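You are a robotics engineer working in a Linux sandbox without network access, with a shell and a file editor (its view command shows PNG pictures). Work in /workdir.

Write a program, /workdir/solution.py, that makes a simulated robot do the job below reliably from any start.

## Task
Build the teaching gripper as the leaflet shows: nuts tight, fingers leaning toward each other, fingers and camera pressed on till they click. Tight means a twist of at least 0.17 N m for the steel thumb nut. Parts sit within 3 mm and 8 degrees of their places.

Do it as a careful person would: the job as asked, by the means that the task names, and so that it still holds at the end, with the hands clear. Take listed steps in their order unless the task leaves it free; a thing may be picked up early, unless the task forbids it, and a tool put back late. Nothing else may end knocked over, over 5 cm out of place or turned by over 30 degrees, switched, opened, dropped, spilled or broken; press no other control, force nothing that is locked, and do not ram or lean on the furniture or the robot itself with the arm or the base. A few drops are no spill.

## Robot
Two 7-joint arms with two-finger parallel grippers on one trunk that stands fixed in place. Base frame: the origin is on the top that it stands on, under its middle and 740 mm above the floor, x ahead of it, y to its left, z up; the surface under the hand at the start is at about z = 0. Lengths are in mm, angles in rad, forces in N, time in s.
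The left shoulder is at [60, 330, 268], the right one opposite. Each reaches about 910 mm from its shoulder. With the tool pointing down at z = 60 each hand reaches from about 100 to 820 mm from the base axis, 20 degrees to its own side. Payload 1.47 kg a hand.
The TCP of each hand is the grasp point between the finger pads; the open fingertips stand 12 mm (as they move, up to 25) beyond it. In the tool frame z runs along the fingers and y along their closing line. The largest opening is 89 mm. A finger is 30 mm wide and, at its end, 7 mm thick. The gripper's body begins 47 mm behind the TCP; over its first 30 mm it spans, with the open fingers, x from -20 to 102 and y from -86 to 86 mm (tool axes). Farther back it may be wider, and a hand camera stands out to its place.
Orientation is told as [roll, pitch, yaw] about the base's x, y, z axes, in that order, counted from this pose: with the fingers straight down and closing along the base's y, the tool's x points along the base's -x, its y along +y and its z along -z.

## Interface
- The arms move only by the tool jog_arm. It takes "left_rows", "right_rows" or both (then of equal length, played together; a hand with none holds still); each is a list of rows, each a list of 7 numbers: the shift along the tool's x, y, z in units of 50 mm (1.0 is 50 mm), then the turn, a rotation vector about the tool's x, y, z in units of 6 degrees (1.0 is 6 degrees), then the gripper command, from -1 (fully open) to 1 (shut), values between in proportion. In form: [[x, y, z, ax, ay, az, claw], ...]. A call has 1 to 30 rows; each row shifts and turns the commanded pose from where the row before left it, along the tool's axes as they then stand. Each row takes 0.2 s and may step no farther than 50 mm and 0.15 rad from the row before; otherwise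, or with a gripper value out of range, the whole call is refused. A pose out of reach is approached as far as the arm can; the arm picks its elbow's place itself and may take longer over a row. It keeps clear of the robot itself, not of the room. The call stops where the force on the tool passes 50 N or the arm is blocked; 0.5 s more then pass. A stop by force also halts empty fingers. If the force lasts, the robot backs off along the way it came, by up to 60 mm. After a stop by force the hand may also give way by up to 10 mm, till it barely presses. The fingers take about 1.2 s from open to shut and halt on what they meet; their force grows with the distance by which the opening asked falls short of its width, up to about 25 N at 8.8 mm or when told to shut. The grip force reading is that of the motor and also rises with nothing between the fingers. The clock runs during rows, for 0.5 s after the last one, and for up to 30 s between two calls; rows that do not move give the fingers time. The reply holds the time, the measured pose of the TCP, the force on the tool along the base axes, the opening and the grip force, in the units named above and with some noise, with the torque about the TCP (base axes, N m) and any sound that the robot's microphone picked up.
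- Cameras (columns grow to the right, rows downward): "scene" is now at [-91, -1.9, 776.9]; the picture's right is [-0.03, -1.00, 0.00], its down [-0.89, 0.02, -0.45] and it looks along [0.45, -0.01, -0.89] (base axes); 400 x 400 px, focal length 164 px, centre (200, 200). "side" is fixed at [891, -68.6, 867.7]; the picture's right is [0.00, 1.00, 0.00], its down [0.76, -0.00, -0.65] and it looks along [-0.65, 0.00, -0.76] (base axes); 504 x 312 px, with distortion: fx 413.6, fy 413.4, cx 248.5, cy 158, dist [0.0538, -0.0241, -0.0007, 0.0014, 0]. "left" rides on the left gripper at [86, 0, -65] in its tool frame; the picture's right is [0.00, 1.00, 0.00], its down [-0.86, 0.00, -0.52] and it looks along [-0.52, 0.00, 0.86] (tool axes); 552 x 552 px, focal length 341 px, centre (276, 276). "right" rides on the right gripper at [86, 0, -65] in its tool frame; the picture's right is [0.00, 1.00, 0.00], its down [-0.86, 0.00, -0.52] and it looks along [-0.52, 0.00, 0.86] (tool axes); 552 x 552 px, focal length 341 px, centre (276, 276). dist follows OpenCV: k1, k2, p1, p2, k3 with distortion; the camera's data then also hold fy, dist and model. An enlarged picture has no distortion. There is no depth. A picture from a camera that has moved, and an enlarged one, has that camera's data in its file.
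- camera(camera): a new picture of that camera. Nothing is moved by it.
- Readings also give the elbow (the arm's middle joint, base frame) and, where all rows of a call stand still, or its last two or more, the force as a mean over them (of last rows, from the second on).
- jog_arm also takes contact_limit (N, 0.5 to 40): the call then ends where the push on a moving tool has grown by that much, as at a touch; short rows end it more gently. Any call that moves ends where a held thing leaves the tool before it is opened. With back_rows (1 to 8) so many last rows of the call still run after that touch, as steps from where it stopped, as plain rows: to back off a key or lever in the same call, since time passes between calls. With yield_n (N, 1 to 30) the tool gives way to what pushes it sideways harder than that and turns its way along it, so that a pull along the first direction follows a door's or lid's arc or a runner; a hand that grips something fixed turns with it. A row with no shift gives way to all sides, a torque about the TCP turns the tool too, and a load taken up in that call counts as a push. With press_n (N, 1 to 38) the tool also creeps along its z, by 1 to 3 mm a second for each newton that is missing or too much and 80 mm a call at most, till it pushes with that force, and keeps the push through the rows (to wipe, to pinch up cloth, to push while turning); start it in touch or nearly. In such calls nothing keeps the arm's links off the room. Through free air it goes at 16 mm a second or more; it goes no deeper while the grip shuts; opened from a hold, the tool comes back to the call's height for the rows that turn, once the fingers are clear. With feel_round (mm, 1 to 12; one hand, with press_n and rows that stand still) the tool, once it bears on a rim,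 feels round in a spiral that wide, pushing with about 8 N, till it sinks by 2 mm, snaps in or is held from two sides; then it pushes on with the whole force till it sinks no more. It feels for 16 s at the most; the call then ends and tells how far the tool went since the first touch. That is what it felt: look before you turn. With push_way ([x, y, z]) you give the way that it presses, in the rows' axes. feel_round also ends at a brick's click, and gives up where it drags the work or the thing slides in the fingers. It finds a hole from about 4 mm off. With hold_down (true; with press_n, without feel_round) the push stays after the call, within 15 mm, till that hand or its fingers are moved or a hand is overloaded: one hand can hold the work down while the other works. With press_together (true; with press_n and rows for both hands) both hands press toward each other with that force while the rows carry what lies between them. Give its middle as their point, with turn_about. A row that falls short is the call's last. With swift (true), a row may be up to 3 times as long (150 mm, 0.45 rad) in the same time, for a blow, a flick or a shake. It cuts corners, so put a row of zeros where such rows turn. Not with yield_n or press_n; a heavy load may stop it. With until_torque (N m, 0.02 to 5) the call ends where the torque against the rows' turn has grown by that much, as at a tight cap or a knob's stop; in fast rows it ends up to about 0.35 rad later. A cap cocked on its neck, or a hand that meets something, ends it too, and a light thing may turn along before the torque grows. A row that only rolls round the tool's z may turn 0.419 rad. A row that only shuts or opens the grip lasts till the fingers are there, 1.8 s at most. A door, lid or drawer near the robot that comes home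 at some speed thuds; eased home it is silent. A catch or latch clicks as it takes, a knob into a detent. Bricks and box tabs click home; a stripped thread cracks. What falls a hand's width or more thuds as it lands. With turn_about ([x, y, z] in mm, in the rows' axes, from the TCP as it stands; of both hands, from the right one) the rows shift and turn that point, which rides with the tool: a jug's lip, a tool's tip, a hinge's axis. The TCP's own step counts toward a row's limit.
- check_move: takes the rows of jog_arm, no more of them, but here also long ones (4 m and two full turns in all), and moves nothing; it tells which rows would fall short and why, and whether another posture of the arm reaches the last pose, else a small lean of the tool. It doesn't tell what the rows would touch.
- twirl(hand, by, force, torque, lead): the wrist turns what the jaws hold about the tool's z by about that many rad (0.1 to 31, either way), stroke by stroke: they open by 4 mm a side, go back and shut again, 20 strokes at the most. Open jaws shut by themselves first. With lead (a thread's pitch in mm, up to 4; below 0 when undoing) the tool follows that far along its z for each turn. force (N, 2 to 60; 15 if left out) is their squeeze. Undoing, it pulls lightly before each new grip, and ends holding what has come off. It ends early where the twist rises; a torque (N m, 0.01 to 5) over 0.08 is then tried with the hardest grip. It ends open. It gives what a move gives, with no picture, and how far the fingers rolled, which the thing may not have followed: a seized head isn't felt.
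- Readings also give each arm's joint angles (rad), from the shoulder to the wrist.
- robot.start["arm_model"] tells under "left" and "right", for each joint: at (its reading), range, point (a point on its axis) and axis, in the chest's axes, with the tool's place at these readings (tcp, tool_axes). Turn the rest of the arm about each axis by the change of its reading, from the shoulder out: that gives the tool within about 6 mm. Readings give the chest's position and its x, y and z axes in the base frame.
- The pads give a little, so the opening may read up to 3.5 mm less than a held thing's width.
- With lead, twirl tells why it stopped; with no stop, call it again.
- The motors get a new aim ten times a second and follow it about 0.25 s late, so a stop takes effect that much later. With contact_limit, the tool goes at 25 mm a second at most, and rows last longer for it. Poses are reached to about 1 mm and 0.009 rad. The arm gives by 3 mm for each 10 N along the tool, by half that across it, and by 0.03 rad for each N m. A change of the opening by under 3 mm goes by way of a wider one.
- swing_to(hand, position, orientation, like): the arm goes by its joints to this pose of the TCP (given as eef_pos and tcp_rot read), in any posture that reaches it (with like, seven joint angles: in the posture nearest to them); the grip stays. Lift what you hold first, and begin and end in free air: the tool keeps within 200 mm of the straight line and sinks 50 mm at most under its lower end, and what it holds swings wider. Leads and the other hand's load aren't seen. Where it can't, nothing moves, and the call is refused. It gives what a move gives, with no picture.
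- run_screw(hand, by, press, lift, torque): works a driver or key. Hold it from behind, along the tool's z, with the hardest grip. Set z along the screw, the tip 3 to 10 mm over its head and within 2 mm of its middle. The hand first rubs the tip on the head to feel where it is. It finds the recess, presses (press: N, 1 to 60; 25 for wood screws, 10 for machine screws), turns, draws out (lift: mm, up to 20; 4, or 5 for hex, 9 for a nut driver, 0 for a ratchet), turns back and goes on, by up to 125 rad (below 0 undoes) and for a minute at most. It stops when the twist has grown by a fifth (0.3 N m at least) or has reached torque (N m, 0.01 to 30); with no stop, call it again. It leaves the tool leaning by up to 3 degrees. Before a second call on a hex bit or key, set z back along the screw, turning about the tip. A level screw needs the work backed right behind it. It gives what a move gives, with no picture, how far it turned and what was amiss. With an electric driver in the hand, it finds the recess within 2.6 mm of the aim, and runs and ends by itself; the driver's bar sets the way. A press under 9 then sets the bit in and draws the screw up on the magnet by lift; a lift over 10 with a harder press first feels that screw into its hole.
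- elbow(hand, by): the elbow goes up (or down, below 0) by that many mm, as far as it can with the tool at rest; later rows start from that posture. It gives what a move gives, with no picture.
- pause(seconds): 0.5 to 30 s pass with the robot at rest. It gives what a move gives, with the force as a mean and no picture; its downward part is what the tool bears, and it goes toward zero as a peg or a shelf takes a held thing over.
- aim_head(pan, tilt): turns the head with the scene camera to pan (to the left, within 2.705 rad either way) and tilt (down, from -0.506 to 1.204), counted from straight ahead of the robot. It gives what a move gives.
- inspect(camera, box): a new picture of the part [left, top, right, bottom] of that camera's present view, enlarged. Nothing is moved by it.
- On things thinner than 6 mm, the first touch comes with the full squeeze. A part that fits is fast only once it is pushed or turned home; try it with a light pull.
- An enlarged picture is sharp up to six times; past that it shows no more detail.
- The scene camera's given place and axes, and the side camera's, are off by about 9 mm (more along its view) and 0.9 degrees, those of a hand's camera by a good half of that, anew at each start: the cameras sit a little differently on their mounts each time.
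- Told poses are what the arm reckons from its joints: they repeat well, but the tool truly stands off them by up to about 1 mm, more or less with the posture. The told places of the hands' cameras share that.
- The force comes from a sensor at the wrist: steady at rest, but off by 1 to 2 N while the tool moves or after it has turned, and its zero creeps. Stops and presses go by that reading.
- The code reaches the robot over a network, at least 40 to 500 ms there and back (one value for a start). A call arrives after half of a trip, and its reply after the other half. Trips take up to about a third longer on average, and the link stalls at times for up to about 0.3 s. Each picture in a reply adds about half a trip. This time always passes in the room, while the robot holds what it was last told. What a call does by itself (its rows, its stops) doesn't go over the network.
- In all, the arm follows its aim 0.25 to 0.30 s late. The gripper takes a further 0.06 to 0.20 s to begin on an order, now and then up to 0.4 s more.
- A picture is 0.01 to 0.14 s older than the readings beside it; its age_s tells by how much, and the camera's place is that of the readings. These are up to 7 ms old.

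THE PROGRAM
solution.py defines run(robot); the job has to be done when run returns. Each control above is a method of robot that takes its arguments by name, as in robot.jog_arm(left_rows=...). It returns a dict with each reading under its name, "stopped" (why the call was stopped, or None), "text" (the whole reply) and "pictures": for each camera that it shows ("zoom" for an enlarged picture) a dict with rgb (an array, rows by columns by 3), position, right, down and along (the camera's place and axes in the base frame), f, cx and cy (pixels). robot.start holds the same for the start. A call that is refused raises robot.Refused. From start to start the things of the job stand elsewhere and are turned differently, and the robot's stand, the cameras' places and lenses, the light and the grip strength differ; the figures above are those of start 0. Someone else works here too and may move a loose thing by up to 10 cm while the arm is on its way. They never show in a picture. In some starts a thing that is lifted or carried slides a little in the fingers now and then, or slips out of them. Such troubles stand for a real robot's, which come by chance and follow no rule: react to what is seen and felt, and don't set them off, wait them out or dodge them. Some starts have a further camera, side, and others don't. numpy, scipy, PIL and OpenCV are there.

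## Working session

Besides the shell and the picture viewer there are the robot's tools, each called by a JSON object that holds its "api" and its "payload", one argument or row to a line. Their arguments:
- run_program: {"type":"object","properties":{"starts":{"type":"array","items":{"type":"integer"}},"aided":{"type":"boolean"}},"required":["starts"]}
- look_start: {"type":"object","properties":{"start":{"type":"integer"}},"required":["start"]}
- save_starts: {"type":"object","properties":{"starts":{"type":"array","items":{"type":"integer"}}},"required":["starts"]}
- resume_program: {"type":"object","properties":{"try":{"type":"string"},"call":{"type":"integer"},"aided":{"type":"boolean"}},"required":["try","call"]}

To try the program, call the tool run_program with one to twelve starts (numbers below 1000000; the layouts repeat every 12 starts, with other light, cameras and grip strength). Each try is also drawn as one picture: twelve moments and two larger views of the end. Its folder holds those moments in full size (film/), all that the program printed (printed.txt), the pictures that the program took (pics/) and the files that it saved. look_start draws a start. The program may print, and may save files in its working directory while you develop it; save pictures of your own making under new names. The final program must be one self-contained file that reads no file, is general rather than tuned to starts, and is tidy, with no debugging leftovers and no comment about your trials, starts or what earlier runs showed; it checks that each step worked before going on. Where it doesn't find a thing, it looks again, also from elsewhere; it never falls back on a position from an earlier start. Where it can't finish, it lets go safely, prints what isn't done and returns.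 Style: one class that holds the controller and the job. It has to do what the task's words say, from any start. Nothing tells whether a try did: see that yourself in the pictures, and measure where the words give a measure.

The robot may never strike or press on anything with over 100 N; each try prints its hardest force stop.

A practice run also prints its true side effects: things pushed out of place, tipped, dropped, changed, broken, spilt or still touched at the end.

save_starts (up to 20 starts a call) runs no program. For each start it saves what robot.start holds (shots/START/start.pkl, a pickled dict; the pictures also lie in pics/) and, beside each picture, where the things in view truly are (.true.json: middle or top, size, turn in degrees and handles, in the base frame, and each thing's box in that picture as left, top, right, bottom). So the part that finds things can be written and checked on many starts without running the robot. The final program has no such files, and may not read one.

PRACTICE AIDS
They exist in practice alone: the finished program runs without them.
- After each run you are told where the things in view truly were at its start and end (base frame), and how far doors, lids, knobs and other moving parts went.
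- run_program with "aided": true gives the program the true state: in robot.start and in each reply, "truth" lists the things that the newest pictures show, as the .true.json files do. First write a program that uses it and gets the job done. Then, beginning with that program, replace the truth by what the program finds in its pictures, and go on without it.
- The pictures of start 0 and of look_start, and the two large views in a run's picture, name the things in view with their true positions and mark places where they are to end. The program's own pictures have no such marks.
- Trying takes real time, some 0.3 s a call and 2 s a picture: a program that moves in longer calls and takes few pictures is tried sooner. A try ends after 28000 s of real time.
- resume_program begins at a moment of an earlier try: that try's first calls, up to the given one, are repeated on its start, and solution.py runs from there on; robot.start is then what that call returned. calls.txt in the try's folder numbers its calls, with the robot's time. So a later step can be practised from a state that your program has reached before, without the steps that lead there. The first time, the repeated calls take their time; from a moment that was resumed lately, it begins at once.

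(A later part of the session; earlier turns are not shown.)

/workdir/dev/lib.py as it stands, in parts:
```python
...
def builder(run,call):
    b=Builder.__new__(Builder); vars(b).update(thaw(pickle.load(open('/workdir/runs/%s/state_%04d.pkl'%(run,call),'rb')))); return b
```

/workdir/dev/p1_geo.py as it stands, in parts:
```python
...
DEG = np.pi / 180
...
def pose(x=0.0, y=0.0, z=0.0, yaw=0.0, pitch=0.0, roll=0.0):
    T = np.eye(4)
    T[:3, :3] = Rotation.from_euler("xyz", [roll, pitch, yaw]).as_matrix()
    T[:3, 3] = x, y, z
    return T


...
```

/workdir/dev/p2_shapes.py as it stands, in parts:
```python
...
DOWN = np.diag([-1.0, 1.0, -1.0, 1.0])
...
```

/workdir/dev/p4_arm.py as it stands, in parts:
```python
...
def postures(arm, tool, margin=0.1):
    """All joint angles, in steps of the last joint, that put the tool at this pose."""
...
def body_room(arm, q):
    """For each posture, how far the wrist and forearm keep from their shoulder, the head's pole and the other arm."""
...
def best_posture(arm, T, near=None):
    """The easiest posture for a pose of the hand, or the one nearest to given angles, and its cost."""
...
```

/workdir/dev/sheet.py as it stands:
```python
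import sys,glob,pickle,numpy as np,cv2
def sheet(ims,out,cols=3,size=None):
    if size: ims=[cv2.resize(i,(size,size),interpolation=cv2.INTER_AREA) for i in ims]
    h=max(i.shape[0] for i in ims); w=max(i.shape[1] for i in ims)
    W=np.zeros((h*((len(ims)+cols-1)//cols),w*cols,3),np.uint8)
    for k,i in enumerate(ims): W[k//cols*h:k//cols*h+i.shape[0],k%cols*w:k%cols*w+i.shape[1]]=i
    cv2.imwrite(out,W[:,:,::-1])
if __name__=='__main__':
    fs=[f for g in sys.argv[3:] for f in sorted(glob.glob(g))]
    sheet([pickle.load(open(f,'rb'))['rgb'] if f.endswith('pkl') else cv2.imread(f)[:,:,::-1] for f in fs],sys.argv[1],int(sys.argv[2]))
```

```bash
cd /workdir/dev; cat sec.sh; ./sec.sh 016_start34 ">do_step rack 1" "#112 " 210; S=400 python fv.py 016_start34 14 15 16 17
```

```text
#!/bin/bash
# sec.sh run "start regex" "end regex" [width]
sed -E 's/(left|right) joints allow a turn about the tool.s z of: \[[^]]*\]//; s/jog_arm (left|right)_rows=/j/' /workdir/runs/$1/log.txt | awk -v a="$2" -v b="$3" '$0~a{p=1; print; next} p&&$0~b{p=0} p' | grep -v "inspect\|>travel\|>review\|>still\|>park\|camera camera" | sed 's/^ *//' | cut -c1-${4:-220}
>do_step rack 1
>fetch rack 1 0
>plan (rack, [337.3 242.3 0.0 0.0 0.0 -37.8]) rack 1 {left,right}
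<plan (Plan(2.3 left g[0.0 0.0 35.4 0.0 0.0 180.0] w16 pick[337.3 242.3 35.4 -0.0 -0.0 142.2] place[329.5 -50.5 79.4 0.0 0.0 180.0]), True) 
#79 j30 t219 [465.8, -446.1, 248.8] [   3.    -1.4 -164.8] F[-0.2, -0.1, 0.3] M[0.01, -0.01, -0.01] op 47.2 gf 0.1 
#80 j28 t225 [170.9, -709.4, 332.6] [   0.3   -0.3 -130. ] F[-0.26, 0.26, -0.09] M[-0.03, 0.01, 0.0] op 47.2 gf 0.0 
>face (rack, [337.3 242.3 0.0 0.0 0.0 -37.8]) 252.34 [337.3 242.3 35.4 -0.0 -0.0 142.2]
#82 j30 t232 [337.7, 276.2, 194.1] [ -0.2   5.1 171.9] F[-4.04, 2.85, 0.39] M[-0.49, -0.58, -0.05] op 88.8 gf 0.0 
#83 j5 t234 [337.8, 276.2, 194.2] [ -0.1   5.1 171.9] F[-4.01, 3.12, 0.35] M[-0.48, -0.6, -0.05] op 88.8 gf 0.0 
#84 elbow by=17.389156747742447 t235 [337.8, 276.2, 194.1] [ -0.1   5.  171.9] F[-4.1, 3.0, 0.5] M[-0.48, -0.61, -0.05] op 88.8 gf 0.1 
<face True 
>plan (rack, [337.9 243.2 -0.0 -0.0 0.0 -37.9]) rack 1 (left)
<plan (Plan(2.1 left g[0.0 0.0 35.4 0.0 0.0 180.0] w16 pick[337.9 243.2 35.4 0.0 -0.0 142.1] place[329.9 -49.9 80.0 -0.0 0.1 179.7]), True) 
>pick (rack, [337.9 243.2 -0.0 -0.0 0.0 -37.9]) Plan(2.1 left g[0.0 0.0 35.4 0.0 0.0 180.0] w16 pick[337.9 243.2 35.4 0.0 -0.0 142.1] place[329.9 -49.9 80.0 -0.0 0.1 179.7]) view
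#86 j3 t241 [337.9, 276.2, 194.1] [ -0.2   5.1 171.9] F[-3.93, 2.96, 0.42] M[-0.47, -0.58, -0.04] op 26.5 gf 0.0 
#88 j16 t245 [337.7, 242.6, 90.7] [  0.3   0.  142.2] F[-3.78, 2.93, 0.27] M[-0.47, -0.58, 0.0] op 26.5 gf 0.1 
truth [('rack', [350.0, 280.0, 20.0], -128.0, 0)]
FIT12 pick rack Fit([338.2 243.2 0.2 0.0 0.0 -38.0] sc 0.73 seen 0.98 n 661) moved [0.29 0.03 0.25] [ 0.07 -0.   -0.08]
FIT13 pick rack Fit([338.1 243.3 0.2 0.0 0.0 -38.0] sc 0.64 seen 0.99 n 1379) moved [0.24 0.07 0.19] [ 0.06 -0.01 -0.09]
#90 j2 t246 [337.8, 242.8, 75.6] [ -0.1  -0.1 142.2] F[-3.9, 3.0, 0.7] M[-0.48, -0.58, -0.01] op 26.5 gf 0.0 
#91 j9 contact_limit=8 t248 [338.4, 243.2, 35.7] [ -0.1  -0.1 142.2] F[0.1, -0.1, -0.2] M[0.02, 0.02, -0.01] op 26.5 gf 0.0 
#92 j3 t250 [338.4, 243.2, 35.7] [ -0.1  -0.1 142.2] F[0.22, -0.05, -0.13] M[0.01, 0.02, -0.01] op 15.9 gf 27.2 
#93 j7 t252 [338.2, 243.3, 97.6] [ -0.1  -0.1 142.2] F[-0.1, -0.1, -0.8] M[0.01, -0.02, 0.0] op 15.9 gf 27.6 
#94 j2 t253 [338.1, 243.2, 97.5] [ -0.1  -0.1 142.2] F[-0.08, -0.04, -0.6] M[0.01, -0.01, -0.01] op 15.9 gf 28.3 
<pick True 
<fetch Plan(2.1 left g[0.0 0.0 35.4 0.0 0.0 180.0] w16 pick[337.9 243.2 35.4 0.0 -0.0 142.1] place[329.9 -49.9 80.0 -0.0 0.1 179.7]) cpu 6
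>place rack 1 Plan(2.1 left g[0.0 0.0 35.4 0.0 0.0 180.0] w16 pick[337.9 243.2 35.4 0.0 -0.0 142.1] place[329.9 -49.9 80.0 -0.0 0.1 179.7])
#96 j30 t260 [330.1, -51.2, 116.7] [ -0.3   0.3 179.8] F[-0.1, -0.7, 5.4] M[0.21, 0.02, -0.01] op 15.9 gf 27.7 
#97 j1 t261 [330.1, -51.1, 116.7] [ -0.3   0.4 179.7] F[0.02, -0.72, 5.26] M[0.21, 0.02, 0.0] op 15.9 gf 28.1 
#98 j2 t262 [330.1, -51.0, 116.6] [ -0.3   0.3 179.7] F[-0.05, -0.65, 5.21] M[0.21, 0.0, 0.0] op 15.9 gf 27.5 
>measure_seat rack 1
truth [('rack', [319.0, -14.0, 85.0], -90.0, 38)]
FIT14 sight pinion Fit([330.4 0.4 44.7 0.0 -0.1 -0.4] sc 0.64 seen 0.95 n 454) moved [0.24 0.4  0.12] [-0.01  0.01 -0.18]
FIT15 measure_seat base Fit([330.4 -0.2 44.8 0.0 -0.1 -0.3] sc 0.74 seen 0.49 n 600) moved [ 0.23 -0.26  0.18] [ 0.02  0.04 -0.06]
<measure_seat [330.1 -50.2 44.8 0.0 -0.1 -0.3] 
>measure_held
truth [('rack', [319.0, -14.0, 85.0], -90.0, 38)]
FIT16 held_fit rack Fit([-13.1 -0.1 -35.0 1.1 -46.2 179.9] sc 0.55 seen 0.89 n 557) moved [-13.06  -0.11   0.52] [-0.98 45.87  0.38]
#101 j2 t265 [330.0, -50.9, 116.5] [ -0.3   0.3 179.7] F[-0.09, -0.25, 4.89] M[0.18, 0.03, 0.0] op 15.9 gf 28.2 
>set_down [192.9 23.6 0.4 0.0 -0.1 -0.3]
#103 j19 t270 [208.1, 23.1, 76.4] [  2.2 -44.  178.5] F[1.0, -0.6, -1.3] M[0.03, 0.15, -0.05] op 15.9 gf 27.8 stops so far: 1, the hardest at 50 N  STOP:row 19 : the force on the tool passed its limit at 50 N (
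#104 j2 t271 [208.0, 23.5, 76.7] [  2.1 -44.1 178.6] F[-0.16, -0.02, 1.08] M[-0.01, 0.0, -0.01] op 15.9 gf 27.3 stops so far: 1, the hardest at 50 N
>measure_held
truth []
FIT17 held_fit rack Fit([18.0 -0.5 -37.4 1.5 7.6 179.5] sc 0.68 seen 0.87 n 537) moved [ 2.89 -0.43 -3.28] [-0.55 -9.37 -0.48]
#106 j22 contact_limit=3 t273 [208.1, 23.4, 76.6] [  2.1 -44.1 178.6] F[0.6, -0.5, -0.6] M[0.03, 0.06, -0.03] op 15.9 gf 28.0 stops so far: 1, the hardest at 50 N  STOP:row 1 : touch
>let_go
#107 j3 t275 [208.1, 23.3, 76.6] [  2.2 -44.1 178.6] F[0.12, 0.03, -0.1] M[0.0, 0.04, -0.01] op 24.0 gf 0.0 stops so far: 1, the hardest at 50 N
#108 j7 t277 [260.1, 24.7, 130.6] [  2.2 -44.1 178.6] F[0.2, -0.1, -0.1] M[0.01, 0.04, -0.01] op 24.0 gf 0.0 stops so far: 1, the hardest at 50 N
<place False cpu 4
>fetch rack 1 0
>plan (rack, [190.1 22.9 39.2 -0.0 7.6 -0.6]) rack 1 {left,right}
<plan (Plan(2.2 left g[0.0 0.0 35.4 0.0 0.0 0.0] w16 pick[194.7 22.9 74.2 -0.0 7.6 -0.6] place[329.9 -49.9 80.0 0.0 -0.1 -0.3]), True) 
>face (rack, [190.1 22.9 39.2 -0.0 7.6 -0.6]) 252.34 [194.7 22.9 74.2 -0.0 7.6 -0.6]
#110 j30 t285 [188.6, 68.6, 235.1] [ 0.4  4.9 29.2] F[2.55, -2.2, -0.6] M[0.38, 0.39, -0.05] op 24.0 gf 0.1 stops so far: 1, the hardest at 50 N
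#111 j5 t287 [188.6, 68.6, 235.0] [ 0.4  4.9 29.2] F[2.59, -2.36, -0.58] M[0.39, 0.4, -0.05] op 24.0 gf 0.1 stops so far: 1, the hardest at 50 N
<face True 
```

View /workdir/pics/a.png

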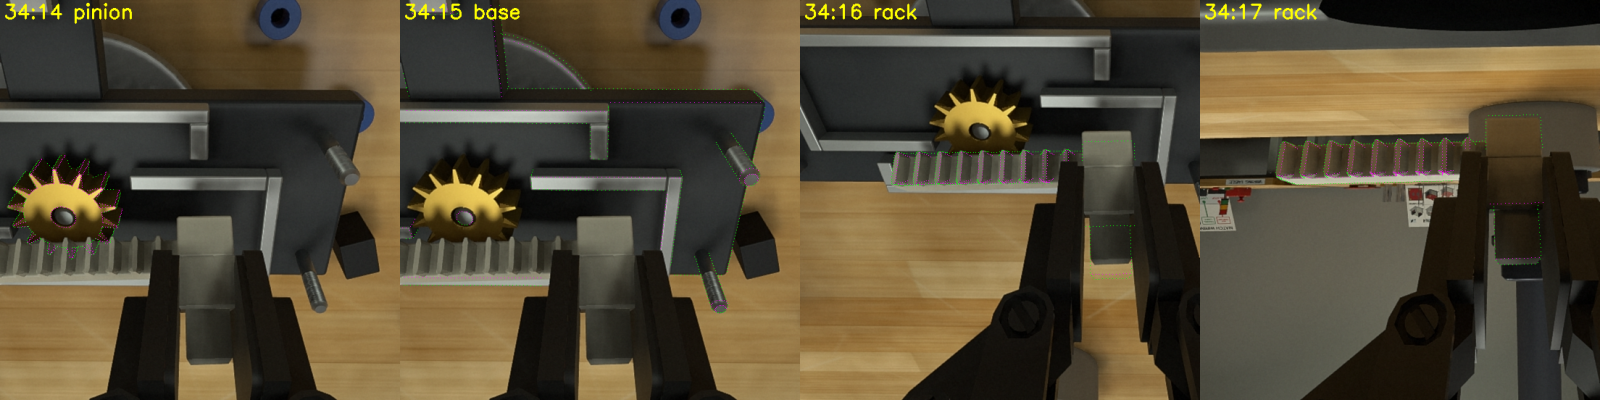

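```bash
cd /workdir/dev; ./sec.sh 016_start31 "#1728 " "#1756 " 330 | grep -v "truth\|FIT"; grep -n "POSTURE" ../runs/016_start31/log.txt | tail -8
```

```text
1291:        POSTURE [-0.2  -1.    0.11  3.07  0.04  1.41 -0.17] [ 0.88 -1.58 -1.01  2.98 -0.77  1.91  0.8 ]
1304:      POSTURE [ 0.04 -0.81 -0.59  3.06 -0.33  1.22  0.45] [ 0.62 -1.51 -1.25  2.97 -0.92  1.75  1.05]
1384:        POSTURE [ 0.12 -0.85 -0.08  3.02 -0.04  1.33  0.09] [-0.76 -1.18  0.87  2.97  0.62  1.58 -0.6 ]
1398:        POSTURE [ 0.57 -1.02 -0.02  3.09 -0.19  1.38 -0.43] [ 1.55 -1.59 -0.98  2.98 -0.85  2.    0.4 ]
1888:        POSTURE [-0.25 -0.66 -0.26  3.03  0.24  0.58  1.97] [-0.82 -0.68  0.43  2.98  0.84  0.78  1.55]
1934:        POSTURE [-0.29 -0.66 -0.2   3.03  0.31  0.59  1.92] [-0.82 -0.68  0.42  2.98  0.84  0.77  1.55]
2001:        POSTURE [-0.34 -0.65 -0.14  3.02  0.38  0.6   1.86] [-0.88 -0.69  0.48  2.97  0.88  0.81  1.5 ]
3187:      POSTURE [-0.4   0.45  0.98  2.52  0.22 -0.19 -0.81] [-0.36  0.43  0.83  2.51 -0.31 -0.19 -0.35]
```

```bash
cd /workdir/dev; ./sec.sh 016_start31 "#173[6-9] " "#175[6-9] " 330 | grep -v "truth\|FIT" | head -24; for s in 34 39; do grep "out of reach" -B3 ../runs/016_start$s/log.txt | tail -4 | sed 's/^ *//' | cut -c1-330; done
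```

```text
#1736 j2 t4974 [210.2, -4.4, 83.4] [  0.  -30.4 -90.6] F[-0.62, 0.17, -0.38] M[-0.05, -0.08, 0.06] op 22.8 gf 28.1 
<pick True 
<fetch Plan(6.2 right g[0.0 21.9 22.0 -0.0 60.0 90.0] w23 pick[210.2 -35.1 30.4 -0.2 -30.5 -90.4] place[328.4 57.4 141.9 -0.1 60.1 90.0]) cpu 12
>place tip 2 Plan(6.2 right g[0.0 21.9 22.0 -0.0 60.0 90.0] w23 pick[210.2 -35.1 30.4 -0.2 -30.5 -90.4] place[328.4 57.4 141.9 -0.1 60.1 90.0])
#1738 j30 t4982 [328.3, 54.8, 204.5] [ 12.5  58.2 104.1] F[0.1, 0.0, 0.1] M[0.03, 0.01, -0.02] op 22.8 gf 28.1 
#1739 j8 t4984 [328.6, 57.5, 182.1] [ 0.2 60.  90.4] F[-0.6, -0.2, 0.1] M[0.04, -0.05, 0.07] op 22.8 gf 27.7 
#1740 j2 t4986 [328.6, 57.6, 182.3] [ 0.1 60.  90.4] F[-0.64, -0.26, -0.1] M[0.03, -0.04, 0.06] op 22.8 gf 28.2 
>measure_seat tip 2
<measure_seat [328.8 36.2 120.4 0.0 0.0 179.7] 
>measure_held
>settle [328.8 58.0 163.4 -0.1 60.5 89.7]
#1744 j5 contact_limit=10 t4990 [328.9, 57.8, 163.7] [ 0.1 60.5 89.8] F[0.4, -0.3, 0.4] M[0.08, 0.03, -0.05] op 22.8 gf 27.9 
>insert tip 2 [328.8 58.0 142.4 -0.1 60.5 89.7]
#1745 j14 contact_limit=5 t4993 [329.1, 57.9, 141.4] [ 0.1 60.5 89.8] F[0.0, -0.1, 0.8] M[-0.06, -0.01, 0.0] op 22.8 gf 28.2   STOP:row 14 : touch
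<insert True 
>release tip 2 [328.8 58.0 142.4 -0.1 60.5 89.7]
>let_go
#1746 j3 t4995 [329.1, 57.9, 141.4] [ 0.1 60.5 89.8] F[-0.04, 0.0, -0.04] M[-0.03, -0.02, 0.02] op 31.5 gf 0.0 
#1747 j7 t4997 [328.7, 90.3, 159.7] [-0.1 60.6 89.7] F[-0.4, 0.0, -0.5] M[-0.05, -0.03, 0.05] op 31.5 gf 0.0 right hand out of reach, approached as far as the arm can: row 4 (row 4: the arm is stretched; short by 13.0 mm and 0.0 rad)
>confirm tip 2 0.00
<confirm True 
<place True cpu 3
<do_step True cpu 46
>do_step camera
>release tip 1 [329.7 -60.5 144.9 -0.4 60.6 -90.1]
>let_go
#1869 jog_arm left_rows=3 t5382 [330.1, -61.0, 144.9] [ -0.4  60.6 -90.2] F[0.08, 0.1, 0.21] M[-0.03, 0.01, 0.02] op 31.6 gf 0.1 stops so far: 1, the hardest at 50 N
#1870 jog_arm left_rows=6 t5383 [329.7, -89.7, 160.6] [ -0.5  60.5 -90.2] F[-0.3, 0.2, -0.2] M[0.01, -0.02, -0.05] op 31.6 gf 0.0 left hand out of reach, approached as far as the arm can: row 3 (row 3: the arm is stretched; short by 13.0 mm and 0.0 rad) | stops so far: 1, the hardest at 50 N
#2352 jog_arm right_rows=12 t6416 [377.5, 202.5, 340.2] [  0.   19.7 150.1] F[-0.1, -0.4, 1.0] M[0.05, 0.03, 0.01] op 52.0 gf 0.0 stops so far: 3, the hardest at 50 N
#2353 swing_to like=[-0.29, 1.29, 1.1, 1.94, 0.06, 0.31, -1.7] t6421 [448.3, 107.7, 339.8] [  0.   60.3 -70.2] F[0.3, 0.6, 1.5] M[-0.23, -0.06, 0.07] op 52.0 gf 0.0 stops so far: 3, the hardest at 50 N
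#2355 jog_arm right_rows=14 t6425 [447.4, 107.3, 53.5] [ -0.1  60.3 -70.4] F[0.4, 0.6, 1.4] M[-0.23, -0.04, 0.09] op 52.0 gf 0.1 stops so far: 3, the hardest at 50 N
#2356 elbow by=88.9491255850732 t6426 [447.3, 107.3, 53.7] [ -0.1  60.3 -70.4] F[0.5, 0.6, 1.4] M[-0.22, -0.04, 0.1] op 52.0 gf 0.1 right hand out of reach, approached as far as the arm can: row 1 | stops so far: 3, the hardest at 50 N
```

```bash
cd /workdir/dev; ./sec.sh 016_start39 ">do_step nut 4" "#1280 " 220 | grep "FIT\|<plan\|note\|truth" | head -30
```

```text
<plan (Plan(2.0 right g[-0.0 0.0 -11.3 180.0 0.0 180.0] w24 pick[374.7 -329.5 27.2 -0.1 -0.2 -165.6] place[375.0 -330.0 27.3 0.0 0.0 -180.0]), False) cpu 13
truth [('nut', [375.0, -329.0, 8.0], 23.0, 180)]
truth [('nut', [375.0, -329.0, 8.0], 23.0, 180)]
truth [('nut', [375.0, -329.0, 8.0], 23.0, 180)]
FIT140 any_way_up nut Fit([375.1 -329.2 16.0 179.5 -0.3 -102.4] sc 0.62 seen 1.00 n 537) moved [ 0.03 -0.   -0.1 ] [ 0.31  0.65 90.12]
<plan (Plan(2.0 right g[-0.0 0.0 -11.3 180.0 0.0 180.0] w24 pick[375.3 -329.2 27.3 0.0 -0.6 -162.4] place[375.0 -330.0 27.3 0.0 0.0 -180.0]), False) cpu 7
truth [('nut', [375.0, -329.0, 8.0], 23.0, 180)]
FIT141 pick nut Fit([375.5 -329.5 16.4 179.5 -0.3 -99.3] sc 0.62 seen 1.00 n 179) moved [ 0.37 -0.27  0.39] [ 0.01 -0.05  3.11]
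FIT142 pick nut Fit([375.3 -329.4 16.2 179.5 -0.3 -100.4] sc 0.70 seen 1.00 n 373) moved [ 0.18 -0.21  0.18] [ 0.02 -0.02  2.05]
truth [('nut', [375.0, -331.0, 48.0], 5.0, 180)]
FIT143 held_fit nut Fit([-0.0 -0.0 -11.1 -179.3 0.4 60.0] sc 0.79 seen 0.81 n 125) moved [ 0.24 -0.03  0.01] [ 0.02  0.95 -0.01]
<plan (Plan(2.0 right g[-0.0 0.0 -11.3 180.0 0.0 180.0] w24 pick[375.2 -329.9 27.6 0.4 0.1 -164.6] place[375.0 -330.0 27.3 0.0 0.0 -180.0]), False) cpu 13
truth [('nut', [375.0, -330.0, 8.0], 6.0, 180)]
truth [('nut', [375.0, -330.0, 8.0], 6.0, 180)]
truth [('nut', [375.0, -330.0, 8.0], 6.0, 180)]
FIT144 any_way_up nut Fit([375.0 -329.9 16.1 -179.5 0.8 -90.5] sc 0.62 seen 1.00 n 539) moved [-0.02 -0.18  0.02] [ 0.22 -1.06 90.53]
<plan (Plan(2.1 right g[-0.0 0.0 -11.3 180.0 0.0 180.0] w24 pick[374.9 -330.1 27.4 -0.4 0.9 -150.5] place[375.0 -330.0 27.3 0.0 0.0 -180.0]), False) cpu 9
truth [('nut', [375.0, -330.0, 8.0], 6.0, 180)]
FIT145 pick nut Fit([375.1 -329.9 16.2 -179.4 0.8 -94.5] sc 0.64 seen 1.00 n 179) moved [ 0.15 -0.01  0.11] [-0.02 -0.04 -4.  ]
FIT146 pick nut Fit([375.1 -329.9 16.1 -179.5 0.8 -92.2] sc 0.73 seen 1.00 n 373) moved [0.08 0.   0.05] [-0.01 -0.01 -1.75]
truth [('nut', [375.0, -329.0, 48.0], -23.0, 179)]
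FIT147 held_fit nut Fit([0.7 -0.1 -12.0 179.8 -0.2 60.0] sc 0.78 seen 0.82 n 127) moved [ 0.16 -0.08  0.25] [ 0.04 -0.15  0.03]
<plan (Plan(2.1 right g[-0.0 0.0 -11.3 180.0 0.0 180.0] w24 pick[375.1 -330.5 27.5 0.1 0.4 134.7] place[375.0 -330.0 27.3 0.0 0.0 -180.0]), False) cpu 16
truth [('nut', [375.0, -331.0, 8.0], -22.0, 180)]
truth [('nut', [375.0, -331.0, 8.0], -22.0, 180)]
truth [('nut', [375.0, -331.0, 8.0], -22.0, 180)]
FIT148 any_way_up nut Fit([375.0 -330.9 15.9 -178.9 0.7 -110.9] sc 0.63 seen 1.00 n 538) moved [0.01 0.03 0.33] [ -2.01  -0.34 178.07]
<plan (Plan(2.2 right g[-0.0 0.0 -11.3 180.0 0.0 180.0] w24 pick[374.8 -331.0 27.2 -0.4 1.2 174.1] place[375.0 -330.0 27.3 0.0 0.0 -180.0]), False) cpu 8
truth [('nut', [375.0, -331.0, 8.0], -22.0, 180)]
FIT149 pick nut Fit([375.2 -330.9 15.9 -178.9 0.7 -109.9] sc 0.64 seen 1.00 n 180) moved [ 0.15  0.04 -0.08] [ 0.02 -0.04  1.03]
```

```bash
cd /workdir/dev; f(){ ./sec.sh $1 ">do_step $2" ">do_step" 200 | grep "any_way\|^>pick\|<pick F\|>search\|STOP:.*[^h]$\|<plan (None\|<place" | sed -E 's/ moved.*//; s/\.[0-9]([] ])/\1/g; s/ view$//' | head -${3:-12}; echo; }; f 016_start39 "finger 2" 9; f 016_start39 "nut 3"; f 016_start31 "nut 2"; f 016_start34 "nut 2" 26;  f 016_start34 "finger 2" 10; f 016_start31 "tip 2"; f 016_start39 "tip 1"
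```

```text
FIT205 any_way_up finger Fit([497 177 -0 -0 -0 -0] sc 0.83 seen 1.00 n 930)
>pick (finger, [497 177 -0 -0 -0 -0]) Plan(1 left g[0 0 27 0 0 90] w22 pick[497 177 27 -0 0 89] place[330 49 98 0 0 -90])
>search finger
FIT208 any_way_up finger Fit([484 166 19 114 -0 -83] sc 0.77 seen 1.00 n 974)
>pick (finger, [484 166 19 114 -0 -83]) Plan(2 left g[0 13 4 -180 60 -90] w22 pick[475 165 29 -0 5 6] place[411 195 29 0 6 180])
FIT212 any_way_up finger Fit([401 194 19 114 -0 90] sc 0.78 seen 1.00 n 848)
>pick (finger, [401 194 19 114 -0 90]) Plan(1 left g[0 13 4 -180 60 -90] w22 pick[411 194 29 -0 5 -180] place[411 195 29 0 6 180])
FIT216 any_way_up finger Fit([402 195 19 114 -0 89] sc 0.77 seen 1.00 n 848)
>pick (finger, [402 195 19 114 -0 89]) Plan(1 left g[0 13 4 -180 60 -90] w22 pick[412 195 29 -0 5 179] place[411 195 29 0 6 180])

FIT125 any_way_up nut Fit([375 -329 16 -179 0 -133] sc 0.62 seen 1.00 n 538)
>pick (nut, [375 -329 16 -179 0 -133]) Plan(2 right g[-0 0 -11 180 0 180] w24 pick[374 -329 27 -0 0 151] place[375 -330 27 0 0 -180])
FIT129 any_way_up nut Fit([375 -330 15 -179 1 178] sc 0.63 seen 1.00 n 538)
>pick (nut, [375 -330 15 -179 1 178]) Plan(2 right g[-0 0 -11 180 0 180] w24 pick[374 -330 27 -0 1 148] place[375 -330 27 0 0 -180])
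FIT133 any_way_up nut Fit([346 -420 -0 -0 -1 4] sc 0.64 seen 1.00 n 463)
>pick (nut, [346 -420 -0 -0 -1 4]) Plan(2 right g[0 0 28 0 0 0] w24 pick[345 -419 28 0 1 154] place[356 93 90 0 0 -89])
<place True 

FIT69 any_way_up nut Fit([268 -282 -0 -0 1 175] sc 0.53 seen 1.00 n 478)
>search nut [ 270.06 -284.29    7.81]
FIT70 any_way_up nut Fit([268 -282 -0 1 -0 -90] sc 0.56 seen 1.00 n 477)
>pick (nut, [268 -282 -0 1 -0 -90]) Plan(3 right g[-5 0 30 0 -15 0] w24 pick[273 -282 30 0 -13 179] place[306 -92 92 0 -15 -165])
>search nut
FIT73 any_way_up nut Fit([260 -314 16 179 0 -177] sc 0.54 seen 1.00 n 519)
>pick (nut, [260 -314 16 179 0 -177]) Plan(3 right g[2 0 -13 180 15 180] w24 pick[262 -314 29 -1 -14 -176] place[347 -405 29 0 -15 165])
FIT77 any_way_up nut Fit([344 -405 15 179 1 37] sc 0.59 seen 1.00 n 537)
>pick (nut, [344 -405 15 179 1 37]) Plan(2 right g[-0 0 -11 180 0 180] w24 pick[344 -405 26 0 -1 -127] place[345 -405 27 0 0 165])
FIT81 any_way_up nut Fit([148 -348 0 -0 -0 87] sc 0.68 seen 0.99 n 477)
>pick (nut, [148 -348 0 -0 -0 87]) Plan(9 right g[-16 0 29 0 -22 0] w24 pick[162 -357 30 -0 -21 147] place[301 -110 91 -0 -21 90])
<place True 

FIT76 any_way_up nut Fit([316 -272 -0 -0 0 -83] sc 0.63 seen 1.00 n 463)
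>pick (nut, [316 -272 -0 -0 0 -83]) Plan(2 left g[0 0 28 0 0 0] w24 pick[316 -272 28 0 -0 126] place[302 -92 90 -0 0 104])
>search nut
FIT79 any_way_up nut Fit([346 -339 15 -180 -0 -28] sc 0.64 seen 1.00 n 538)
>pick (nut, [346 -339 15 -180 -0 -28]) Plan(2 right g[-0 0 -11 180 0 180] w24 pick[346 -339 27 -0 0 151] place[360 -300 27 0 0 -180])
FIT83 any_way_up nut Fit([359 -300 15 -179 -0 -159] sc 0.59 seen 1.00 n 538)
>pick (nut, [359 -300 15 -179 -0 -159]) Plan(2 right g[-0 0 -11 180 0 180] w24 pick[359 -300 27 0 -0 -159] place[360 -300 27 0 0 -180])
FIT87 any_way_up nut Fit([360 -300 15 179 -0 152] sc 0.60 seen 1.00 n 538)
>pick (nut, [360 -300 15 179 -0 152]) Plan(2 right g[-0 0 -11 180 0 180] w24 pick[360 -300 27 -0 1 -102] place[360 -300 27 0 0 -180])
FIT91 any_way_up nut Fit([159 -352 0 0 0 -90] sc 0.65 seen 1.00 n 486)
>pick (nut, [159 -352 0 0 0 -90]) Plan(5 right g[-5 0 30 0 -15 0] w24 pick[164 -355 31 -0 -15 150] place[307 -95 92 0 -15 165])
<pick False 
FIT94 any_way_up nut Fit([160 -353 -0 -0 0 92] sc 0.69 seen 1.00 n 510)
>pick (nut, [160 -353 -0 -0 0 92]) Plan(6 left g[-7 0 30 0 -30 0] w24 pick[166 -351 30 0 -29 -162] place[304 -99 93 -0 -30 104])
<pick False 
FIT97 any_way_up nut Fit([160 -353 0 0 0 176] sc 0.67 seen 1.00 n 510)
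>pick (nut, [160 -353 0 0 0 176]) Plan(7 right g[14 0 30 0 45 0] w24 pick[173 -357 30 -0 43 -19] place[314 -100 92 -0 45 -30])
<pick False 
FIT98 any_way_up nut Fit([160 -353 -0 0 0 -92] sc 0.69 seen 1.00 n 510)
>pick (nut, [160 -353 -0 0 0 -92]) Plan(8 left g[14 0 27 0 60 0] w24 pick[167 -341 27 -0 59 57] place[295 -80 90 -0 60 119])
<pick False 
FIT99 any_way_up nut Fit([275 -169 12 -91 -79 -42] sc 0.66 seen 0.98 n 499)
>pick (nut, [275 -169 12 -91 -79 -42]) Plan(5 right g[-18 0 -2 0 -90 0] w24 pick[273 -169 30 -4 0 46] place[320 -192 30 3 0 -18])
FIT103 any_way_up nut Fit([159 -353 0 -0 0 0] sc 0.67 seen 1.00 n 511)
>pick (nut, [159 -353 0 -0 0 0]) Plan(8 right g[14 0 27 0 60 0] w24 pick[167 -340 27 -0 60 59] place[295 -81 89 -0 60 120])
<pick False 

FIT192 any_way_up finger Fit([357 139 11 -173 88 -175] sc 0.74 seen 1.00 n 882)
>pick (finger, [357 139 11 -173 88 -175]) Plan(5 left g[-18 13 67 0 -90 0] w8 pick[425 150 27 -0 1 -2] place[389 222 28 0 0 -45])
>search finger
FIT195 any_way_up finger Fit([419 158 11 -80 -0 -27] sc 0.84 seen 1.00 n 834)
>pick (finger, [419 158 11 -80 -0 -27]) Plan(8 left g[-0 -19 23 0 -60 90] w22 pick[428 176 34 -0 20 62] place[330 70 94 0 -60 -90])
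<place False cpu 9
FIT199 any_way_up finger Fit([257 60 81 178 2 -0] sc 0.18 seen 0.91 n 716)
<plan (None, True) cpu 19
FIT200 any_way_up finger Fit([254 60 11 -80 0 -179] sc 0.72 seen 0.98 n 948)
<plan (None, True) cpu 10

FIT204 any_way_up tip Fit([262 10 0 0 -0 -3] sc 0.81 seen 1.00 n 385)
>pick (tip, [262 10 0 0 -0 -3]) Plan(2 left g[-4 0 29 0 0 0] w17 pick[257 10 29 0 -0 -3] place[334 36 150 0 0 180])
>search tip
FIT207 any_way_up tip Fit([220 -9 7 89 0 41] sc 0.81 seen 1.00 n 456)
>pick (tip, [220 -9 7 89 0 41]) Plan(2 right g[-0 -21 14 90 -90 0] w23 pick[229 -20 29 -0 -0 -48] place[210 -43 29 -0 0 90])
FIT211 any_way_up tip Fit([210 -57 8 90 -0 179] sc 0.74 seen 1.00 n 441)
>pick (tip, [210 -57 8 90 -0 179]) Plan(6 right g[0 21 22 -0 60 90] w23 pick[210 -35 30 -0 -30 -90] place[328 57 141 -0 60 90])
<place True cpu 3

>pick (tip, [247 94 -0 -0 0 145]) Plan(1 right g[0 0 29 0 0 0] w17 pick[247 94 29 0 -0 -34] place[329 -36 149 -0 0 -179])
>search tip
FIT262 any_way_up tip Fit([193 84 8 90 -0 -142] sc 0.86 seen 1.00 n 436)
>pick (tip, [193 84 8 90 -0 -142]) Plan(3 left g[-0 -18 14 90 -90 0] w23 pick[184 95 26 0 0 127] place[180 58 26 -0 0 -90])
FIT266 any_way_up tip Fit([179 71 8 -89 -0 179] sc 0.78 seen 1.00 n 422)
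>pick (tip, [179 71 8 -89 -0 179]) Plan(6 left g[0 21 22 -0 60 90] w23 pick[179 49 30 0 -29 89] place[330 -57 142 0 60 -89])
<place True 
```

```bash
cd /workdir/dev; ./sec.sh 016_start34 "FIT91 " "<pick" 300; ./sec.sh 016_start34 "FIT94 " "<pick" 300 | tail -4;  ./sec.sh 016_start34 "FIT97 " "<pick" 300 | tail -4; ./sec.sh 016_start34 "FIT98 " "<pick" 300 | tail -4; grep -n "POSTURE" ../runs/016_start34/log.txt | head -5;  grep -n "FIT91 " ../runs/016_start34/log.txt | cut -c1-20
```

```text
FIT91 any_way_up nut Fit([159.6 -352.5 0.4 0.1 0.5 -90.1] sc 0.65 seen 1.00 n 486) moved [ 0.31 -0.11  0.45] [  0.51   0.29 -89.64]
<examine (nut, [159.6 -352.5 0.4 0.1 0.5 -90.1]) cpu 3
>plan (nut, [159.6 -352.5 0.4 0.1 0.5 -90.1]) nut 2 (right)
<plan (Plan(5.8 right g[-5.5 0.0 30.6 0.0 -15.0 0.0] w24 pick[164.3 -355.5 31.0 -0.5 -15.1 150.0] place[307.8 -95.0 92.6 0.0 -15.0 165.0]), True) 
>pick (nut, [159.6 -352.5 0.4 0.1 0.5 -90.1]) Plan(5.8 right g[-5.5 0.0 30.6 0.0 -15.0 0.0] w24 pick[164.3 -355.5 31.0 -0.5 -15.1 150.0] place[307.8 -95.0 92.6 0.0 -15.0 165.0]) view
#653 j3 t1726 [172.9, -341.7, 122.0] [   0.2  -20.  -150. ] F[-0.64, 0.2, 0.04] M[-0.02, -0.08, 0.02] op 34.3 gf 0.0 stops so far: 1, the hardest at 50 N
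#655 j30 t1733 [372.2, -332.2, 120.7] [-36.   15.8 140.5] F[0.9, 0.8, -0.7] M[-0.06, 0.03, -0.02] op 34.3 gf 0.1 stops so far: 1, the hardest at 50 N
#656 j18 t1737 [177.4, -362.2, 84.3] [ -0.7 -15.2 150.1] F[-0.76, 0.61, -0.28] M[-0.1, -0.07, 0.01] op 34.3 gf 0.0 stops so far: 1, the hardest at 50 N
POSTURE [ 1.3  -0.96 -1.26  2.84  2.35 -1.1  -1.78] [-1.27 -1.59  1.12  3.06  0.96  1.84 -0.7 ]
FIT92 pick nut Fit([159.7 -353.0 0.4 0.1 0.5 -90.3] sc 0.68 seen 1.00 n 164) moved [ 0.09 -0.52 -0.01] [ 0.01 -0.01 -0.18]
FIT93 pick nut Fit([159.4 -352.6 0.0 0.1 0.5 -89.4] sc 0.68 seen 1.00 n 324) moved [-0.24 -0.12 -0.43] [-0.01  0.    0.73]
#658 j2 t1738 [172.6, -361.8, 69.4] [ -0.7 -15.2 150.1] F[-0.6, 0.6, -0.5] M[-0.08, -0.08, 0.01] op 34.3 gf 0.1 stops so far: 1, the hardest at 50 N
#659 j9 contact_limit=8 t1741 [164.8, -356.7, 34.9] [ -0.6 -15.2 150.1] F[0.0, 0.0, 0.1] M[-0.03, 0.01, 0.01] op 34.3 gf 0.1 right hand out of reach, approached as far as the arm can: row 8 (row 8: the arm would meet the robot's body; short by 4.0 mm and 0.0 rad) | stops so far: 1, the hardest at 50
#660 j4 t1742 [177.1, -364.0, 87.9] [ -0.7 -15.2 150.1] F[-0.3, 0.0, -0.2] M[0.0, -0.03, 0.0] op 34.3 gf 0.1 stops so far: 1, the hardest at 50 N
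FIT96 pick nut Fit([160.1 -353.2 0.0 -0.3 0.1 93.6] sc 0.73 seen 1.00 n 337) moved [0.01 0.19 0.18] [-0.01  0.    1.16]
#682 j2 t1798 [185.6, -345.0, 64.8] [  -0.1  -29.4 -162.6] F[0.5, 0.0, -0.2] M[-0.02, 0.09, -0.02] op 34.3 gf 0.0 stops so far: 1, the hardest at 50 N
#683 j9 contact_limit=8 t1799 [175.9, -348.0, 47.7] [  -0.1  -29.4 -162.6] F[0.0, 0.3, 0.1] M[-0.04, 0.0, 0.02] op 34.3 gf 0.1 left hand out of reach, approached as far as the arm can: row 5 (row 5: the arm would meet the robot's body; short by 4.0 mm and 0.0 rad) | stops so far: 1, the hardest at 5
#684 j4 t1801 [201.5, -339.8, 95.5] [  -0.1  -29.8 -162.5] F[-0.1, 0.1, -0.1] M[-0.01, 0.0, 0.0] op 34.3 gf 0.1 stops so far: 1, the hardest at 50 N
#729 SHORT of {'right_rows': 29} right hand would fall short: row 25, 26, 27, 28, 29 (row 25: the arm would meet the other arm; short by 9.0 mm and 0.087 rad; no clear posture reaches the last pose from here; it does with the tool turned by [0.07, 0.244, -0.017] rad about the base axes)
#731 j13 t1872 [192.4, -382.7, 335.7] [  5.2 -34.6 118.2] F[-0.9, 0.7, -0.5] M[-0.06, -0.07, -0.02] op 34.3 gf 0.0 stops so far: 1, the hardest at 50 N
#732 swing_to {'like': [1.39, 0.75, -1.47, 2.77, 0.69, 1.36, 2.55]} REFUSED it found no way there; nothing moved
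<travel False 
>pick (nut, [160.4 -353.2 -0.1 0.4 0.1 -92.2]) Plan(8.0 left g[14.5 0.0 27.6 0.0 60.0 0.0] w24 pick[167.9 -341.0 27.5 -0.5 59.7 57.3] place[295.5 -80.3 90.1 -0.2 60.0 119.6]) view
#752 SHORT of {'left_rows': 29} left hand would fall short: row 29 (row 29: the arm would meet the robot's body; short by 27.0 mm and 0.0 rad; no clear posture reaches the last pose from here)
#753 SHORT of {'left_rows': 29} left hand would fall short: row 29 (row 29: the arm would meet the robot's body; short by 26.0 mm and 0.0 rad; no clear posture reaches the last pose from here)
<travel False 
1318:        POSTURE [ 0.21 -0.69  0.04  3.04 -0.41  0.57 -2.05] [ 0.8  -0.79 -0.63  2.98 -0.99  0.85 -1.65]
1367:        POSTURE [-0.35 -0.93 -0.01  3.03  0.05  1.39  0.15] [ 0.65 -1.52 -1.02  2.95 -0.72  1.8   1.05]
1378:        POSTURE [ 0.1  -1.03  0.08  3.07 -0.07  1.42 -0.37] [ 1.17 -1.58 -0.96  2.97 -0.79  1.99  0.55]
1390:      POSTURE [ 1.3  -0.96 -1.26  2.84  2.35 -1.1  -1.78] [-1.27 -1.59  1.12  3.06  0.96  1.84 -0.7 ]
2405:        POSTURE [-0.11 -0.95 -0.26  3.03 -0.12  1.4   0.34] [ 0.65 -1.51 -1.02  2.95 -0.72  1.79  1.05]
1381:      FIT91 any
```

```bash
cd /workdir/dev; cat > t.py <<'E'
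from lib import *
b=builder('014_start19',577); arm=b.arms['right']; c=arm.points[0]; print(arm.limits.T)
for yaw,pitch,roll,r in ((180,-22,0,102),(168,-22,0,102),(168,-30,0,102),(150,-15,0,107.5),(0,0,0,180),(0,0,0,200),(0,0,0,230),(180,0,25,164),(-90,-22,0,168),(180,0,-25,122),(-45,0,-25,118),(-135,-22,0,119)):
    T=pose(c[0]+r*.98,c[1]-r*.199,30,yaw*DEG,pitch*DEG,roll*DEG)
    q=postures(arm,T@DOWN,0.0); tw=q[:,2]**2+q[:,4]**2; i=tw.argmin()
    print(yaw,pitch,roll,r,q[i].round(2),body_room(arm,q)[i].round(),best_posture(arm,T))
E
python t.py
```

```text
[[-3.054 -2.025 -3.054 -0.052 -3.054 -1.658 -3.054]
 [ 3.054  2.059  3.054  3.159  3.054  3.107  3.054]]
180 -22 0 102 [ 0.47 -0.76 -0.9   3.15 -0.72  1.1   0.36] -7.0 (array([ 1.18 ,  1.221, -1.55 ,  2.878, -2.054, -1.213,  1.602]), np.float64(3.2435796676244295))
168 -22 0 102 [ 0.34 -0.72 -0.84  3.16 -0.62  1.05  0.41] -9.0 (array([ 1.067,  1.126, -1.532,  2.867, -2.081, -1.17 ,  1.753]), np.float64(3.203064599984326))
168 -30 0 102 [-0.21 -0.36  0.01  3.07  0.01  0.95  0.  ] 13.0 (array([ 0.898, -1.356, -1.541,  2.957, -1.09 ,  1.691,  0.901]), np.float64(2.252026779172148))
150 -15 0 107.5 [ 2.06  2.04 -1.51  3.15  1.45  2.26 -0.67] -7.0 (array([ 1.471, -1.059, -1.475,  2.954,  2.064, -1.049, -1.502]), np.float64(3.52912666291575))
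0 0 0 180 [ 0.54 -1.22 -1.35  3.15 -1.35  1.22 -2.59] -8.0 (array([ 1.573, -1.026, -1.43 ,  2.947,  1.822, -1.064,  1.352]), np.float64(3.068662072538098))
0 0 0 200 [ 0.23 -0.58 -0.73  3.15 -0.74  0.57 -2.9 ] -7.0 (array([ 1.61 , -1.012, -1.476,  2.873,  1.824, -1.059,  1.302]), np.float64(2.825504783861946))
0 0 0 230 [-0.19 -0.35 -0.02  3.09 -0.02  0.4   2.95] 8.0 (array([ 0.782, -0.836, -1.337,  2.988, -1.21 ,  0.882, -2.554]), np.float64(2.5740892868278347))
180 0 25 164 [-0.84  1.1   1.4   2.98  1.71 -1.46 -1.09] 35.0 (array([ 0.287,  0.162,  0.392,  2.85 ,  2.356, -0.577, -1.702]), np.float64(2.669219814662057))
-90 -22 0 168 [-0.92  1.02  1.45  2.98  1.72 -1.36 -2.74] 34.0 (array([-1.424, -1.312,  1.44 ,  2.952, -1.899, -0.982,  0.401]), np.float64(3.1413599645965284))
180 0 -25 122 [-1.6  -1.31  1.32  3.15  1.31  1.75 -1.6 ] -6.0 (array([-0.314,  0.219, -0.713,  2.826, -2.517, -0.639,  1.502]), np.float64(3.0343769827606275))
-45 0 -25 118 [ 0.56 -0.58 -0.52  3.15 -0.64  1.   -1.71] -8.0 (array([-0.929,  0.887,  1.414,  2.86 ,  2.068, -1.136,  2.404]), np.float64(3.0745357239222177))
-135 -22 0 119 [ 0.84 -0.87 -1.01  3.15 -0.99  1.25  0.05] -7.0 (array([-1.024,  0.989,  1.485,  2.909,  1.995, -1.207, -2.253]), np.float64(3.226946581586041))
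```

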